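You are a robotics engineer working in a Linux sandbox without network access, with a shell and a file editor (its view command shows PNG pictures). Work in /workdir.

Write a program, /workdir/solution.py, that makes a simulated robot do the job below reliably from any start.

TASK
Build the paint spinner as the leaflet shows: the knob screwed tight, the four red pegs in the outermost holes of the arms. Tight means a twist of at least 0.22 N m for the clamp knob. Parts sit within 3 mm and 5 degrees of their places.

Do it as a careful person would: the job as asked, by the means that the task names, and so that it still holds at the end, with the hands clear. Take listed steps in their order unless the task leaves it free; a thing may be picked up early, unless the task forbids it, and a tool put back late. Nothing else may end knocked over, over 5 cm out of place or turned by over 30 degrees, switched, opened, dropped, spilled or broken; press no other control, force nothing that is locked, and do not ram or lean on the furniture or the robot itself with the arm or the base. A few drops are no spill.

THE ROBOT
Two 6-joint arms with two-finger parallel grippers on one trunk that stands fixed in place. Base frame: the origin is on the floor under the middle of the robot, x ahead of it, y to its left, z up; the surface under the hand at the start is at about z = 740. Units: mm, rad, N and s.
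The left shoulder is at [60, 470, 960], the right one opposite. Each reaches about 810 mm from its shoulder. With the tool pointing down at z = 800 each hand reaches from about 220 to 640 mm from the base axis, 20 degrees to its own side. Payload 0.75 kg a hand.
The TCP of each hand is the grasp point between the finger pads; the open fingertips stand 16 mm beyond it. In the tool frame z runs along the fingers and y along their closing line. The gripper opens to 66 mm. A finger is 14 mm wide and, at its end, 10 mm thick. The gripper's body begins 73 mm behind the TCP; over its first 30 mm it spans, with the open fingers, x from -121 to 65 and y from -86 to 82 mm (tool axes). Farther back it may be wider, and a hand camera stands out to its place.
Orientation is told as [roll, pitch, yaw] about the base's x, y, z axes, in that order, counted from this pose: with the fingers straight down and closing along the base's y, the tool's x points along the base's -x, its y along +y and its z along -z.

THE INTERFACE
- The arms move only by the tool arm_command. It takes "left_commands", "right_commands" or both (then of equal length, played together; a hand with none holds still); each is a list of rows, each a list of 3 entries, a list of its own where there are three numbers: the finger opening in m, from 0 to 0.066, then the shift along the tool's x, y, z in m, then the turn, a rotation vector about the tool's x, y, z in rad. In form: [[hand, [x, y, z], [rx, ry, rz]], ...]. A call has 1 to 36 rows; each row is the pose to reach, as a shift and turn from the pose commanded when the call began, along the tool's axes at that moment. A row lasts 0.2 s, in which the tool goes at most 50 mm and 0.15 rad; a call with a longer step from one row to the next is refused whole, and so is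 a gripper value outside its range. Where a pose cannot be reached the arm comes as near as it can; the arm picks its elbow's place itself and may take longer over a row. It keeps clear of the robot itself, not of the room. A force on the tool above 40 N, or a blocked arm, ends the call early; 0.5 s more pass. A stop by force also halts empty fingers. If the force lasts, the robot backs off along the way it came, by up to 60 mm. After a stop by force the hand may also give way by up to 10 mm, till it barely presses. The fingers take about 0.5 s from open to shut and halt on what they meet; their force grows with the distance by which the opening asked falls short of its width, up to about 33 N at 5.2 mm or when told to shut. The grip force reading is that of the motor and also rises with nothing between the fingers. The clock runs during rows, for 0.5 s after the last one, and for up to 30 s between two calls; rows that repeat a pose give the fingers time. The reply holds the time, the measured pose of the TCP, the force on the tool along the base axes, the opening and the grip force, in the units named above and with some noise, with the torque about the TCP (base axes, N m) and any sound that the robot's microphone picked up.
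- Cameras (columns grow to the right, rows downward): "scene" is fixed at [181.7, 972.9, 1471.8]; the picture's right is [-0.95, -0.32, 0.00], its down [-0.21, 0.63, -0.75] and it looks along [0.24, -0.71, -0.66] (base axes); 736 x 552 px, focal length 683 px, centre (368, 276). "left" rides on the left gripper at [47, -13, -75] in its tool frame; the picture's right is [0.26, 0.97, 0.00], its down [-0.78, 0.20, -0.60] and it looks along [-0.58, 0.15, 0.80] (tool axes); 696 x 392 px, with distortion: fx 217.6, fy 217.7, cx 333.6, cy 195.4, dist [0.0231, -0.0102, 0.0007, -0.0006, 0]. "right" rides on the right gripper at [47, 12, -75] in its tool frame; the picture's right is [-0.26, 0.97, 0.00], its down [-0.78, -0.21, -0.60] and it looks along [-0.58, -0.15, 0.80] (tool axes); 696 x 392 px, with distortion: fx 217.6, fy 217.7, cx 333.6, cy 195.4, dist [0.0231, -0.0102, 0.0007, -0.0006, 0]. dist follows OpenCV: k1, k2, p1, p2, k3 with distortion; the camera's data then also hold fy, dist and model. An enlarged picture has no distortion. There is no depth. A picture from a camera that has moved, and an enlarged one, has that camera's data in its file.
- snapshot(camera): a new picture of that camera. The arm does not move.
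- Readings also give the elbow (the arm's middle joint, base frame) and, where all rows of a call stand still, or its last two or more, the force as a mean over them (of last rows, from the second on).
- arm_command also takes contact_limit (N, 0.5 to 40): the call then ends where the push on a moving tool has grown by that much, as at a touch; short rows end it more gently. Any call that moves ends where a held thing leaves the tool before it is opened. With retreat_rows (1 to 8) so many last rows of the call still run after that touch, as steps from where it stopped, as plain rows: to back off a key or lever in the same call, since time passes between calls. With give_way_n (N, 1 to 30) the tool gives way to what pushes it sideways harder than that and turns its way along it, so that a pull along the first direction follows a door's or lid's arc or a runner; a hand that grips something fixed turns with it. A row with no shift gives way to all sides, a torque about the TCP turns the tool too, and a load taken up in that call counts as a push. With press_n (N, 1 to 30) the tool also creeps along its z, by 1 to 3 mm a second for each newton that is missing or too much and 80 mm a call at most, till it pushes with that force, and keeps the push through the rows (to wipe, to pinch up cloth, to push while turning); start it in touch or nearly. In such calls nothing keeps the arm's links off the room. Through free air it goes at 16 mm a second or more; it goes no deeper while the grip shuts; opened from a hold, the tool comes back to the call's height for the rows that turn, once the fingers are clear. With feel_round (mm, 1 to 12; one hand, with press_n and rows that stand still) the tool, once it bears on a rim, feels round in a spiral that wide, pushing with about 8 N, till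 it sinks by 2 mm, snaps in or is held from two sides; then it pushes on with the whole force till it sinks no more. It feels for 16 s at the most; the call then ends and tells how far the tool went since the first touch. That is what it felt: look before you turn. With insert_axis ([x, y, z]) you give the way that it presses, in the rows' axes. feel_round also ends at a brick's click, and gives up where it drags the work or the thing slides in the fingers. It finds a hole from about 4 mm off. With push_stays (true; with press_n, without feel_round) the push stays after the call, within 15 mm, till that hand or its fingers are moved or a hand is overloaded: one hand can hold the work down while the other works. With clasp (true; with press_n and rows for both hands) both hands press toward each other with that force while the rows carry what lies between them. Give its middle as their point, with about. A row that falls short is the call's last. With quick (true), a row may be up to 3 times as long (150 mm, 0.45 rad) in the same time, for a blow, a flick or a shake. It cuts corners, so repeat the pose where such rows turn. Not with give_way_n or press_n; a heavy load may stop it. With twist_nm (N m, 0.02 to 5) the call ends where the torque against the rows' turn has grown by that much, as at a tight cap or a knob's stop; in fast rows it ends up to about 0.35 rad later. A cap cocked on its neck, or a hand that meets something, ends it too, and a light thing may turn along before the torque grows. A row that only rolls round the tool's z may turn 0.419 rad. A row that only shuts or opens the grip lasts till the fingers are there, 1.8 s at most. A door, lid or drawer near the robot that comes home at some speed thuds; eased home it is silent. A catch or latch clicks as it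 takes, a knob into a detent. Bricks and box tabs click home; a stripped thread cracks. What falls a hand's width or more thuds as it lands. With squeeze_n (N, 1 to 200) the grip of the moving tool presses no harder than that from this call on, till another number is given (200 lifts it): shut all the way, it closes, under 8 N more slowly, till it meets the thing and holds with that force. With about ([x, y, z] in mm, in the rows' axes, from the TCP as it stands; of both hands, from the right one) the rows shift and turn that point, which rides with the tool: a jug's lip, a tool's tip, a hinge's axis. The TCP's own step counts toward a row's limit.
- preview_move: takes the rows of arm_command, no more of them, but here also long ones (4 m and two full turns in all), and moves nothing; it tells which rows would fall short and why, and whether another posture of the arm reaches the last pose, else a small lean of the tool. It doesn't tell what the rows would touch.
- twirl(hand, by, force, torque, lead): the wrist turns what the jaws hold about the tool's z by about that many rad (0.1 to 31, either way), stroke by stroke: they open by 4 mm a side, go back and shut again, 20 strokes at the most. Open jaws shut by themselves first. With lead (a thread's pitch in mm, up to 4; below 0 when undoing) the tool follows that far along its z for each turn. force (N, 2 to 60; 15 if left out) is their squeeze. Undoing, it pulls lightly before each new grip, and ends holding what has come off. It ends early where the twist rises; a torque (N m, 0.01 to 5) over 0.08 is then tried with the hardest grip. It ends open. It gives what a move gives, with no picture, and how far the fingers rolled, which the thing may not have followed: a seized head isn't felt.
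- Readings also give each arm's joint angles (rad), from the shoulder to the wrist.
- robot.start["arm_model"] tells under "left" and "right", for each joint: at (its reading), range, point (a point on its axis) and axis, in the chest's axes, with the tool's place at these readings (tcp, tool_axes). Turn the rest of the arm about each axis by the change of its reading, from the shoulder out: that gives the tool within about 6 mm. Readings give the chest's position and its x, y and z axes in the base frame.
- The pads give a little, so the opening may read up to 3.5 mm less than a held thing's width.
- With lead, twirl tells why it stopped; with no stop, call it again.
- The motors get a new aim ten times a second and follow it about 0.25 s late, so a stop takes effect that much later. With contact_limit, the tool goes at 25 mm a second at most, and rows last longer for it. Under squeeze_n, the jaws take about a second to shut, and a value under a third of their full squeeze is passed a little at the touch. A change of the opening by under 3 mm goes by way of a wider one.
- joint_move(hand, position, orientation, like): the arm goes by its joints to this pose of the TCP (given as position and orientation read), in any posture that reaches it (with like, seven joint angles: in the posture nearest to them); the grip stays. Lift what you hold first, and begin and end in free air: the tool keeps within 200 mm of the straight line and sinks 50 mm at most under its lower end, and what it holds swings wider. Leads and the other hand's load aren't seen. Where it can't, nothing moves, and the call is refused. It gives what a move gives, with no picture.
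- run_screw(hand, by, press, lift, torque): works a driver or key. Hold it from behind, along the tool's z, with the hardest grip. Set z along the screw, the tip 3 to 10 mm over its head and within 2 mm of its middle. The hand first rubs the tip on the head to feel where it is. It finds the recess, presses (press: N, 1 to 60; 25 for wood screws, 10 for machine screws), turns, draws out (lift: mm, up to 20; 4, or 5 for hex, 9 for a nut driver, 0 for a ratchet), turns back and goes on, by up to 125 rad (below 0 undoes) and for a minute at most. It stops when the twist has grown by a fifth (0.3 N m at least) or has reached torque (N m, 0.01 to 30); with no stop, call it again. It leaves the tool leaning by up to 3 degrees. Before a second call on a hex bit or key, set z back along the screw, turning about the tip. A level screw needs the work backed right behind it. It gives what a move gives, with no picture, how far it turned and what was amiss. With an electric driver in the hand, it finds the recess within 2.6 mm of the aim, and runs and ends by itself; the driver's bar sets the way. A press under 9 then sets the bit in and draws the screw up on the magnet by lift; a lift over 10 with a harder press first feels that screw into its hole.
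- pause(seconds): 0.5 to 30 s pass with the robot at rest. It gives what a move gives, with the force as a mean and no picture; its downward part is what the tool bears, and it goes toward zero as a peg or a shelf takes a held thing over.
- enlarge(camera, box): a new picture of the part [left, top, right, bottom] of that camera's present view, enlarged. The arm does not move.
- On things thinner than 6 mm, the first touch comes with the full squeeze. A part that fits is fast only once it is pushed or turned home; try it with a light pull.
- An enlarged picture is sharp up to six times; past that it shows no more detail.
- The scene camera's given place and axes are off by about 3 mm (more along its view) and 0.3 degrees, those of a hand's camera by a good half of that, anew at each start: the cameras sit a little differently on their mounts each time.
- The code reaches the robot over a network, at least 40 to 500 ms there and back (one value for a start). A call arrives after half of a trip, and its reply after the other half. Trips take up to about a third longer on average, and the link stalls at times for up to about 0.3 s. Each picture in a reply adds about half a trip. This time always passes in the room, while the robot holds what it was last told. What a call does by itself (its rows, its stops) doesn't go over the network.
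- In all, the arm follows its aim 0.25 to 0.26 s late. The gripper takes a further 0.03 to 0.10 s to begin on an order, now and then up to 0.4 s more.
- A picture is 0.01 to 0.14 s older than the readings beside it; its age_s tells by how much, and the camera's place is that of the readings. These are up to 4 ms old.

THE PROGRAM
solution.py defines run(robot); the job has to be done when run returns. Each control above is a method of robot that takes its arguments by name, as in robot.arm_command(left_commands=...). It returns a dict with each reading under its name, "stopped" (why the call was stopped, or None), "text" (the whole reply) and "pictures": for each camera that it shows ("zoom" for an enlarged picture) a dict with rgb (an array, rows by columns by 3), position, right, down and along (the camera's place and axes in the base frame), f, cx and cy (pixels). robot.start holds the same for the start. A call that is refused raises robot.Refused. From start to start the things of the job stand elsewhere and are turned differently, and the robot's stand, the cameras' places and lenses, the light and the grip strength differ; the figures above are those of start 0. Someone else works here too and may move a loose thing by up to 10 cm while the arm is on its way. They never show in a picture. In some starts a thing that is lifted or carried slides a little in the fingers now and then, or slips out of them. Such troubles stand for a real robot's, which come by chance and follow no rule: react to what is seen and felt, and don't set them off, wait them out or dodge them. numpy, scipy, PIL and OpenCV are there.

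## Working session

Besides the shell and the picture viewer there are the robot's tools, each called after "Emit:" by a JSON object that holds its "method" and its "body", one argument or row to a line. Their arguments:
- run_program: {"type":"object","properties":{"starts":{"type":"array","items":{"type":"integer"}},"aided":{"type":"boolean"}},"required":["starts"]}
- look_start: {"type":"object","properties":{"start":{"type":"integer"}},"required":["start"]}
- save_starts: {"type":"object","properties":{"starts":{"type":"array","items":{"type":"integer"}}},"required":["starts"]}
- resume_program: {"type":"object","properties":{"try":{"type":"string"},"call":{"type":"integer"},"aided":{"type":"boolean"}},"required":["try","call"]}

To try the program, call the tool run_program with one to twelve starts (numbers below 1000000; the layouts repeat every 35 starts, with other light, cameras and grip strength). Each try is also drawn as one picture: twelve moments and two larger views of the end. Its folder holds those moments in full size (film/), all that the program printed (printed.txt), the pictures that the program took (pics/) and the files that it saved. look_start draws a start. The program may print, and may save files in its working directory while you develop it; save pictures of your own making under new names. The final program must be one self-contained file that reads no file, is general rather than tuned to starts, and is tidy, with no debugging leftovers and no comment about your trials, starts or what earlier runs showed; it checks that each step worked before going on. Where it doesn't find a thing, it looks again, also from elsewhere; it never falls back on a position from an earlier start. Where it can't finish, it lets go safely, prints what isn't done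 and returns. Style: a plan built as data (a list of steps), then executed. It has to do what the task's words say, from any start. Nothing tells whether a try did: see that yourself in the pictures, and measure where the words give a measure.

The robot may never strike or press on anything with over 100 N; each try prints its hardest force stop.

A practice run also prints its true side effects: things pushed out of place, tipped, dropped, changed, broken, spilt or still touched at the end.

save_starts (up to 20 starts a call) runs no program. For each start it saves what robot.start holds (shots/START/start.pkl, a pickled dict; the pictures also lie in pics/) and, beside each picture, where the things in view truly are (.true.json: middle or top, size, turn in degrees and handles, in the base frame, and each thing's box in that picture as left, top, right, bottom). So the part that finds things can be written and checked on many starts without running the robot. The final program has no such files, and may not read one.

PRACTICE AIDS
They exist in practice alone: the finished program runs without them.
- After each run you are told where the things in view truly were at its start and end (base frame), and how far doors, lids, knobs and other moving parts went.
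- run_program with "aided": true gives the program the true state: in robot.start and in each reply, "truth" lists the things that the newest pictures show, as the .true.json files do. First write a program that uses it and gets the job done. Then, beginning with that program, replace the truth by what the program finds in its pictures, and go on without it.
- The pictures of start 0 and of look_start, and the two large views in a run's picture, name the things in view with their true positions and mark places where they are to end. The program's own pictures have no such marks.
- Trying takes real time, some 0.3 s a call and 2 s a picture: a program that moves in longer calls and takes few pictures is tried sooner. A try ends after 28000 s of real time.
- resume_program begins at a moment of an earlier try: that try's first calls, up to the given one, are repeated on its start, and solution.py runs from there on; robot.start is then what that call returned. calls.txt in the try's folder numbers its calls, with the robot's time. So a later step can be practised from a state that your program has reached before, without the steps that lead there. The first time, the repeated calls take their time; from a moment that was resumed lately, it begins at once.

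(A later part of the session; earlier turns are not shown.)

View /workdir/tmp/a.png

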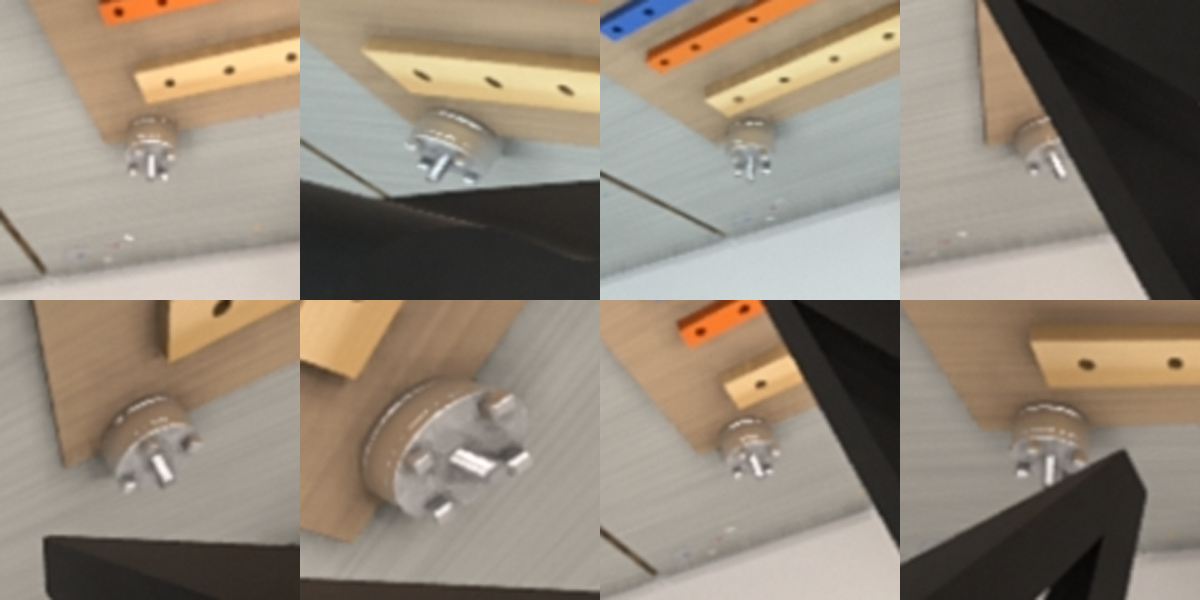

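```bash
cd /workdir && ls -la . src dev && wc -l src/*.py && cat build.py
```

```text
.:
total 88
drwxr-xr-x  9 agent agent  4096 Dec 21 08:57 .
drwxr-xr-x 22 root  root   4096 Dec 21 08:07 ..
-rwxr-xr-x  1 agent agent   444 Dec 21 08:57 build.py
drwxr-xr-x  2 agent agent  4096 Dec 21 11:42 dev
drwxr-xr-x  2 agent agent  4096 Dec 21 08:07 pics
drwxr-xr-x 34 agent agent  4096 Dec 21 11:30 runs
drwxr-xr-x 26 agent agent  4096 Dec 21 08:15 shots
-rw-r--r--  1 agent agent 38626 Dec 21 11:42 solution.py
drwxr-xr-x  2 agent agent  4096 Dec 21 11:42 src
drwxr-xr-x  3 agent agent  4096 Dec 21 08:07 start0
drwxr-xr-x  2 agent agent  4096 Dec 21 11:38 tmp

dev:
total 212
drwxr-xr-x 2 agent agent  4096 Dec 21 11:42 .
drwxr-xr-x 9 agent agent  4096 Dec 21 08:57 ..
-rw-r--r-- 1 agent agent  4899 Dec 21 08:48 arm0.py
-rw-r--r-- 1 agent agent  1337 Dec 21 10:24 brk.py
-rw-r--r-- 1 agent agent  2223 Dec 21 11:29 bundle.py
-rw-r--r-- 1 agent agent  2858 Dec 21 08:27 cal1.py
-rw-r--r-- 1 agent agent  2046 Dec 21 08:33 cal2.py
-rw-r--r-- 1 agent agent  1075 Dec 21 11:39 cal22.py
-rw-r--r-- 1 agent agent  1574 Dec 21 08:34 cal3.py
-rw-r--r-- 1 agent agent   445 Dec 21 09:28 calls.py
-rw-r--r-- 1 agent agent  2291 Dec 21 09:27 carve.py
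-rw-r--r-- 1 agent agent   808 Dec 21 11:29 exp_geo.py
-rw-r--r-- 1 agent agent   486 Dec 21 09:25 exp_hand.py
-rw-r--r-- 1 agent agent  3415 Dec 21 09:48 exp_lib.py
-rw-r--r-- 1 agent agent  1270 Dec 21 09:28 exp_p1.py
-rw-r--r-- 1 agent agent  1257 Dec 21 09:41 exp_p2.py
-rw-r--r-- 1 agent agent  1885 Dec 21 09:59 exp_p3.py
-rw-r--r-- 1 agent agent   459 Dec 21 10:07 exp_p4.py
-rw-r--r-- 1 agent agent  2711 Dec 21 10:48 exp_p5.py
-rw-r--r-- 1 agent agent  1417 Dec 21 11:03 exp_p6.py
-rw-r--r-- 1 agent agent   861 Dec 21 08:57 exp_survey.py
-rw-r--r-- 1 agent agent   431 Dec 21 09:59 film.py
-rw-r--r-- 1 agent agent   910 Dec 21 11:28 fing.py
-rw-r--r-- 1 agent agent  2170 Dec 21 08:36 fr.py
-rw-r--r-- 1 agent agent  2009 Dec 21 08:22 geo0.py
-rw-r--r-- 1 agent agent  1040 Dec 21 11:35 gfing.py
-rw-r--r-- 1 agent agent  2801 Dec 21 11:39 gparts.py
-rw-r--r-- 1 agent agent   723 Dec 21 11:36 halfpx.py
-rw-r--r-- 1 agent agent   819 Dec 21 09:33 jt.py
-rw-r--r-- 1 agent agent  1321 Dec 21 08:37 kin0.py
-rw-r--r-- 1 agent agent   464 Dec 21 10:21 mont.py
-rw-r--r-- 1 agent agent   737 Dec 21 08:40 plot.py
-rw-r--r-- 1 agent agent  1209 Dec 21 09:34 rec.py
-rw-r--r-- 1 agent agent 38626 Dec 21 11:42 sol.py
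-rw-r--r-- 1 agent agent  1798 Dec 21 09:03 tcal.py
-rw-r--r-- 1 agent agent  1583 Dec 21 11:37 tcal2.py
-rw-r--r-- 1 agent agent  1495 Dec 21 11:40 tcol.py
-rw-r--r-- 1 agent agent   784 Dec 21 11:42 tdet.py
-rw-r--r-- 1 agent agent  2251 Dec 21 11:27 tfit.py
-rw-r--r-- 1 agent agent  1012 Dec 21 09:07 tru.py
-rw-r--r-- 1 agent agent  6222 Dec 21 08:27 v0.py
-rw-r--r-- 1 agent agent   423 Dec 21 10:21 zooms.py

src:
total 56
drwxr-xr-x 2 agent agent 4096 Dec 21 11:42 .
drwxr-xr-x 9 agent agent 4096 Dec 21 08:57 ..
-rw-r--r-- 1 agent agent 2327 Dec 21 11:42 a_geometry.py
-rw-r--r-- 1 agent agent 7771 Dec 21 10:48 b_arm.py
-rw-r--r-- 1 agent agent 3975 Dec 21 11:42 c_view.py
-rw-r--r-- 1 agent agent 5884 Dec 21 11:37 e_shapes.py
-rw-r--r-- 1 agent agent 3455 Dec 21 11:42 f_parts.py
-rw-r--r-- 1 agent agent 5761 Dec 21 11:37 g_fit.py
-rw-r--r-- 1 agent agent 6713 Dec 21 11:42 h_calibration.py
-rw-r--r-- 1 agent agent 2740 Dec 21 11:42 i_search.py
  102 src/a_geometry.py
  178 src/b_arm.py
   81 src/c_view.py
  109 src/e_shapes.py
   67 src/f_parts.py
   97 src/g_fit.py
  118 src/h_calibration.py
   46 src/i_search.py
  798 total
#!/usr/bin/env python3
"""build.py [dev files...]: concatenates src/*.py (+ dev files) into solution.py; also writes dev/sol.py (src only) for imports"""
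import sys,glob
s=''.join(open(f).read() for f in sorted(glob.glob('/workdir/src/*.py')))
open('/workdir/dev/sol.py','w').write(s)
open('/workdir/solution.py','w').write(s+''.join('\n'+open(f).read() for f in sys.argv[1:]))
compile(open('/workdir/solution.py').read(),'solution.py','exec')
```

```bash
cd /workdir && cat src/a_geometry.py src/b_arm.py src/c_view.py
```

```text
"""Builds the paint spinner: foot, bowl, bearing, hub, two arms, knob and four pegs.

The hands first calibrate their joints and cameras from pictures of the bench.  Every part is
then found by fitting its edges, measured again in the fingers and checked after it is set.
Lengths are in mm, angles in rad; a pose is a 4 x 4 matrix.
"""
import copy
import dataclasses
import functools
import itertools

import cv2
import numpy as np
from scipy import sparse
from scipy.optimize import least_squares
from scipy.spatial.transform import Rotation

BOARD_Z = 746.0
TABLE_Z = 740.0
UP = np.array([0.0, 0.0, 1.0])
FINGERS_DOWN = np.diag([-1.0, 1.0, -1.0])


class Trouble(Exception):
    """A step did not work out."""


# ---------------------------------------------------------------- geometry

def pose(R=np.eye(3), p=(0, 0, 0)):
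    T = np.eye(4)
    T[:3, :3], T[:3, 3] = R, p
    return T


def inv(T):
    return pose(T[:3, :3].T, -T[:3, :3].T @ T[:3, 3])


def apply(T, points):
    return np.asarray(points, float) @ T[:3, :3].T + T[:3, 3]


def rot(vector):
    return cv2.Rodrigues(np.array(vector, float))[0]


def rotvec(R):
    return Rotation.from_matrix(R[:3, :3]).as_rotvec()


def rot_y(a):
    c, s = np.cos(a), np.sin(a)
    return np.array([[c, 0, s], [0, 1, 0], [-s, 0, c]])


def rot_z(a):
    c, s = np.cos(a), np.sin(a)
    return np.array([[c, -s, 0], [s, c, 0], [0, 0, 1]])


def norm(v):
    return float(np.linalg.norm(v))


def unit(v):
    return np.asarray(v, float) / (norm(v) + 1e-12)


def wrap(a, period=2 * np.pi):
    return (a + period / 2) % period - period / 2


def heading(v):
    return float(np.arctan2(v[1], v[0]))


def angle(a, b):
    return float(np.arccos(np.clip(unit(a) @ unit(b), -1, 1)))


def swing(a, b):
    """The smallest rotation that takes direction a to direction b."""
    return rot(unit(np.cross(a, b)) * angle(a, b))


def shifted(T, d):
    return pose(T[:3, :3], T[:3, 3] + d)


def nudged(T, x):
    """T after a small shift x[:3] and turn x[3:] in its own axes."""
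    return T @ pose(rot(x[3:6]), x[:3])


def upright(x, y, z, yaw=0.0):
    return pose(rot_z(yaw), (x, y, z))


def tool_pose(p, yaw=0.0, lean=0.0):
    """Fingers down, then leaning so that they point ahead along the heading yaw."""
    return pose(rot_z(yaw) @ rot_y(-lean) @ FINGERS_DOWN, p)


# ---------------------------------------------------------------- arms

SHOULDER = {"left": np.array([60.0, 470, 960]), "right": np.array([60.0, -470, 960])}
ELBOW = np.array([59.55, 0, 300])
FOREARM = 300.0
HAND = 199.7
JOINT_LOW = np.array([-3.0, -1.75, 0.33, -1.5, 0.2, -2.95])
JOINT_HIGH = np.array([3.0, 1.2, 3.0, 1.5, 2.12, 2.95])
LAG_GAIN = np.array([0.5, 0.6, 0.45, 0.45, 0.35, 0.35])
WIDE_OPEN = 66.0


def forward(side, q):
    R = rot_z(q[0]) @ rot_y(q[1])
    p = SHOULDER[side] + R @ ELBOW
    R = R @ rot_y(q[2])
    p = p + R[:, 2] * FOREARM
    R = R @ rot_z(q[3]) @ rot_y(q[4]) @ rot_z(q[5])
    return pose(R, p + R[:, 2] * HAND)


def inverse(side, T):
    """Joint angles for a tool pose, elbow up; out of reach, the elbow comes out straight."""
    wrist = T[:3, 3] - HAND * T[:3, 2] - SHOULDER[side]
    upper, kink = norm(ELBOW), np.arctan2(ELBOW[0], ELBOW[2])
    bend = np.arccos(np.clip((wrist @ wrist - upper ** 2 - FOREARM ** 2) / (2 * upper * FOREARM), -1, 1))
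    lift = (np.arctan2(np.hypot(wrist[0], wrist[1]), wrist[2])
            - np.arctan2(FOREARM * np.sin(bend), upper + FOREARM * np.cos(bend)))
    M = (rot_z(heading(wrist)) @ rot_y(lift + bend)).T @ T[:3, :3]
    return np.array([heading(wrist), lift - kink, bend + kink, np.arctan2(M[1, 2], M[0, 2]),
                     np.arccos(np.clip(M[2, 2], -1, 1)), np.arctan2(M[2, 1], -M[2, 0])])


def weight_levers(q):
    """How far out the weight hangs from each joint, roughly and from a middle posture, in m."""
    hand = 0.1 * np.sin(q[1] + q[2] + q[4])
    fore = 0.2 * np.sin(q[1] + q[2]) + hand / 2
    return np.array([0, 0.25 * np.sin(q[1] + 0.2) + fore - 0.3, fore - 0.2, 0.1 * np.sin(q[3]), hand, 0])


def usual_lag(q, way):
    """By how much the joints trail their command, from weight and friction, when moving that way."""
    levers = weight_levers(q)
    sag = np.array([0, 7.0, 3.5, 0, 0, 0]) + np.array([0, 45, 68, 0, 136, 0]) * levers
    friction = np.array([1.5, 17.5 + 40 * levers[1], 4.5, 1.5, 3.0, 3.0])
    return (way * friction - sag) / 1000


def read_pose(reply, side):
    R = Rotation.from_euler("xyz", reply[side + "_orientation"]).as_matrix() @ FINGERS_DOWN
    return pose(R, reply[side + "_position"])


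class Arm:
    """One arm, moved in true poses: joint offsets, sag and friction are made up for."""

    def __init__(self, robot, side):
        self.robot, self.side = robot, side
        self.sign = 1 if side == "left" else -1
        self.offsets = np.zeros(6)
        self.flex = np.zeros(6)
        self.given_mount = inv(read_pose(robot.start, side)) @ camera_pose(robot.start["pictures"][side])
        self.mount = self.given_mount
        self.opening = WIDE_OPEN
        self.read(robot.start)
        self.take_up()
        self.extra_lag = np.zeros((2, 6))

    def read(self, reply):
        self.q = inverse(self.side, read_pose(reply, self.side))
        self.width = reply[self.side + "_opening"]
        self.force = np.array(reply.get(self.side + "_mean force", reply[self.side + "_contact_force"]))
        self.stopped = reply["stopped"]
        self.reply = reply

    def pose_at(self, q):
        return forward(self.side, q + self.offsets + self.flex * weight_levers(q))

    @property
    def T(self):
        return self.pose_at(self.q)

    def joints(self, T):
        q = inverse(self.side, T) - self.offsets
        return q - self.flex * weight_levers(q)

    def reaches(self, T, margin=0.0):
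        q = self.joints(T)
        return bool(np.all(q > JOINT_LOW + margin) and np.all(q < JOINT_HIGH - margin))

    def send(self, rows, **options):
        self.read(self.robot.arm_command(**{self.side + "_commands": rows}, **options))
        self.command = self.command @ pose(rot(rows[-1][2]), 1000 * np.array(rows[-1][1]))
        if self.stopped:
            self.take_up()

    def take_up(self):
        """Notes that the robot has made the measured pose the commanded one."""
        self.command = forward(self.side, self.q)

    def resync(self):
        """In free air: commands the present pose outright, so that the command is known exactly."""
        T = forward(self.side, self.q + usual_lag(self.q, 0))
        self.read(self.robot.joint_move(
            hand=self.side, position=list(T[:3, 3]), like=list(self.reply[self.side + "_joint angles"]),
            orientation=list(Rotation.from_matrix(T[:3, :3] @ FINGERS_DOWN).as_euler("xyz"))))
        self.command = T
        self.extra_lag[:] = 0

    def aim(self, joint_rows):
        """Commands these joint angles, a row each; tells whether it ran to the end."""
        for part in np.array_split(joint_rows, -(-len(joint_rows) // 36)):
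            moves = [inv(self.command) @ forward(self.side, q) for q in part]
            self.send([[self.opening / 1000, list(D[:3, 3] / 1000), list(rotvec(D))] for D in moves])
            if self.stopped:
                return False
        return True

    def relax(self):
        """Aims at the middle of the joints' play, so that the tool neither presses nor creeps off."""
        self.aim([self.q + usual_lag(self.q, 0) + self.extra_lag.mean(0)] * 2)

    def follow(self, path, free=True):
        """Runs along true poses, a row each.  In free air it learns how the joints trail."""
        start = q = self.q
        aims, way = [inverse(self.side, self.command)], np.zeros(6)
        lag = aims[0] - q
        for T in path:
            step = self.joints(T) - q
            q = q + step
            way = np.clip(way + step / 0.002, -1, 1)
            wanted = usual_lag(q, np.sign(step)) + np.where(step > 0, *self.extra_lag)
            lag = lag + (wanted - lag) * np.minimum(abs(step) / 0.002, 1)
            D = inv(forward(self.side, aims[-1])) @ forward(self.side, q + lag)
            aims += list(np.linspace(aims[-1], q + lag, 2 + int(max(norm(D[:3, 3]) / 45, norm(rotvec(D)) / 0.13)))[1:])
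        if not self.aim(aims[1:] + aims[-1:]):
            return False
        if abs(self.q - start).max() > 0.3:
            self.extra_lag *= 0.5
        elif free:
            learnt = LAG_GAIN * np.clip(q - self.q, -0.012, 0.012)
            self.extra_lag += [learnt * np.clip(way, 0.25, 1), learnt * np.clip(-way, 0.25, 1)]
        return True

    def line(self, goal, speed):
        """Poses on the straight way to goal, eased at both ends; speed is in mm a row."""
        start = self.T
        q0, q1 = inverse(self.side, start), inverse(self.side, goal)
        turn = max(norm(rotvec(inv(start) @ goal)), abs(q1[5] - q0[5]))
        rows = max(norm(goal[:3, 3] - start[:3, 3]) / speed, turn / min(0.1, speed * 0.005))
        count = int(np.ceil(rows)) + (2 if rows > 2 else 0) or 1
        pace = np.minimum(np.minimum(np.arange(1, count + 1), np.arange(count, 0, -1)), 3.0)
        path = []
        for s in np.cumsum(pace) / pace.sum():
            R = start[:3, :3] @ rot(rotvec(inv(start) @ goal) * s)
            if turn > 1.5:
                R = forward(self.side, q0 + s * (q1 - q0))[:3, :3]
            path.append(pose(R, start[:3, 3] + s * (goal[:3, 3] - start[:3, 3])))
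        return path

    def move(self, goal, speed=30.0, free=True):
        return self.follow(self.line(goal, speed), free)

    def settle(self, goal, within=0.7, tries=6, speed=8.0):
        """Moves to goal and corrects till the readings agree with it."""
        for _ in range(tries):
            if not self.move(goal, speed):
                return False
            if norm(self.T[:3, 3] - goal[:3, 3]) < within:
                break
        return True

    def fingers(self, opening, **options):
        self.opening = float(np.clip(opening, 0, WIDE_OPEN))
        self.send([[self.opening / 1000, [0, 0, 0], [0, 0, 0]]] * 2, **options)
        return self.width


# ---------------------------------------------------------------- pictures

# Cross-sections of a finger in tool axes: z, its two x, and its two faces (y from the pad outward).
FINGER = np.array([(16, -0.9, 8.9, -0.3, 1.6), (-38, -19.5, 20.2, 4.6, 23.1), (-44, -22, 26, 4.6, 25),
                   (-54, -25, 28, 5.3, 26), (-58, -22, 22, 5.5, 26), (-73, -19, 19, 6, 28)])
PAD = np.array([3.5, 0, 12.5])


def camera_pose(picture):
    u, _, v = np.linalg.svd(np.array([picture["right"], picture["down"], picture["along"]]).T)
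    return pose(u @ v, picture["position"])


def sample(image, pixels):
    return cv2.remap(image, pixels.astype(np.float32), None, cv2.INTER_LINEAR, borderMode=cv2.BORDER_REPLICATE)


def grain(image, faint=5.0):
    """At each pixel the direction across the edge there, doubled, as a complex number; near 0 without an edge."""
    gx, gy = (cv2.Sobel(image, cv2.CV_32F, k, 1 - k, scale=1 / 8) for k in (1, 0))
    xx, xy, yy = (gx * gx).sum(2), (gx * gy).sum(2), (gy * gy).sum(2)
    return np.dstack([xx - yy, 2 * xy]) / (xx + yy + faint ** 2)[..., None]


def likeness(rgb, brightness, colour):
    """How like a colour each pixel is, from 0 to 1.  A colour is log red/green, log green/blue
    and the log brightness over that of the whole picture."""
    r, g, b = np.moveaxis(np.log(rgb.astype(np.float32) + 8), -1, 0)
    chroma = ((r - g - colour[0]) ** 2 + (g - b - colour[1]) ** 2) / (0.08 + 0.2 * norm(colour[:2])) ** 2
    return np.exp(-0.5 * (chroma + (((r + g + b) / 3 - np.log(brightness + 8) - colour[2]) / 0.35) ** 2))


class View:
    """A picture from a hand's camera, placed by that arm's calibration."""

    def __init__(self, picture, arm):
        self.arm = arm
        self.rgb = picture["rgb"]
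        self.size = np.array(self.rgb.shape[1::-1])
        self.focal = np.array([picture["f"], picture.get("fy", picture["f"])])
        self.centre = np.array([picture["cx"], picture["cy"]]) - 0.5
        self.dist = np.array(picture.get("dist", np.zeros(5)), float)
        self.q = inverse(arm.side, camera_pose(picture) @ inv(arm.given_mount))
        self.width = arm.width
        self.place()
        self.brightness = np.median(self.rgb[self.room > 3][::7].mean(1))

    def place(self):
        self.tool = self.arm.pose_at(self.q)
        self.T = self.tool @ self.arm.mount
        self.eye = self.T[:3, 3]
        free = np.pad(np.ones(self.size[::-1] - 4, np.uint8), 2)
        for sign, k in itertools.product((-1, 1), range(len(FINGER) - 1)):
            corners = [(x, sign * (self.width / 2 + y), cut[0]) for cut in FINGER[k:k + 2] for x in cut[1:3] for y in cut[3:]]
            outline = cv2.convexHull(self.project(apply(self.tool, corners)).round().astype(np.int32))
            cv2.fillConvexPoly(free, outline, 0)
        self.room = cv2.distanceTransform(free, cv2.DIST_L2, 3)

    def to_pixels(self, local):
        xy = local[..., :2] / np.maximum(local[..., 2:], 1e-2)
        if self.dist.any():
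            k1, k2, p1, p2 = self.dist[:4]
            x, y = np.clip(xy[..., 0], -2, 2), np.clip(xy[..., 1], -2, 2)
            r2 = np.minimum(x * x + y * y, 4)
            xy = xy * (1 + k1 * r2 + k2 * r2 * r2)[..., None] + np.stack(
                [2 * p1 * x * y + p2 * (r2 + 2 * x * x), p1 * (r2 + 2 * y * y) + 2 * p2 * x * y], -1)
        return np.clip(xy * self.focal + self.centre, -3e4, 3e4)

    def project(self, points):
        return self.to_pixels((points - self.eye) @ self.T[:3, :3])

    def shows(self, points, margin=2.0):
        """Whether each point lies in the picture, at least margin pixels from its border and the fingers."""
        at = np.clip(self.project(points).round().astype(int), 0, self.size - 1)
        return (self.room[at[..., 1], at[..., 0]] > margin) & ((points - self.eye) @ self.T[:3, 2] > 15)

    def scale(self, point):
        """Pixels to the mm at this point."""
        return self.focal[0] / max((point - self.eye) @ self.T[:3, 2], 30)
```

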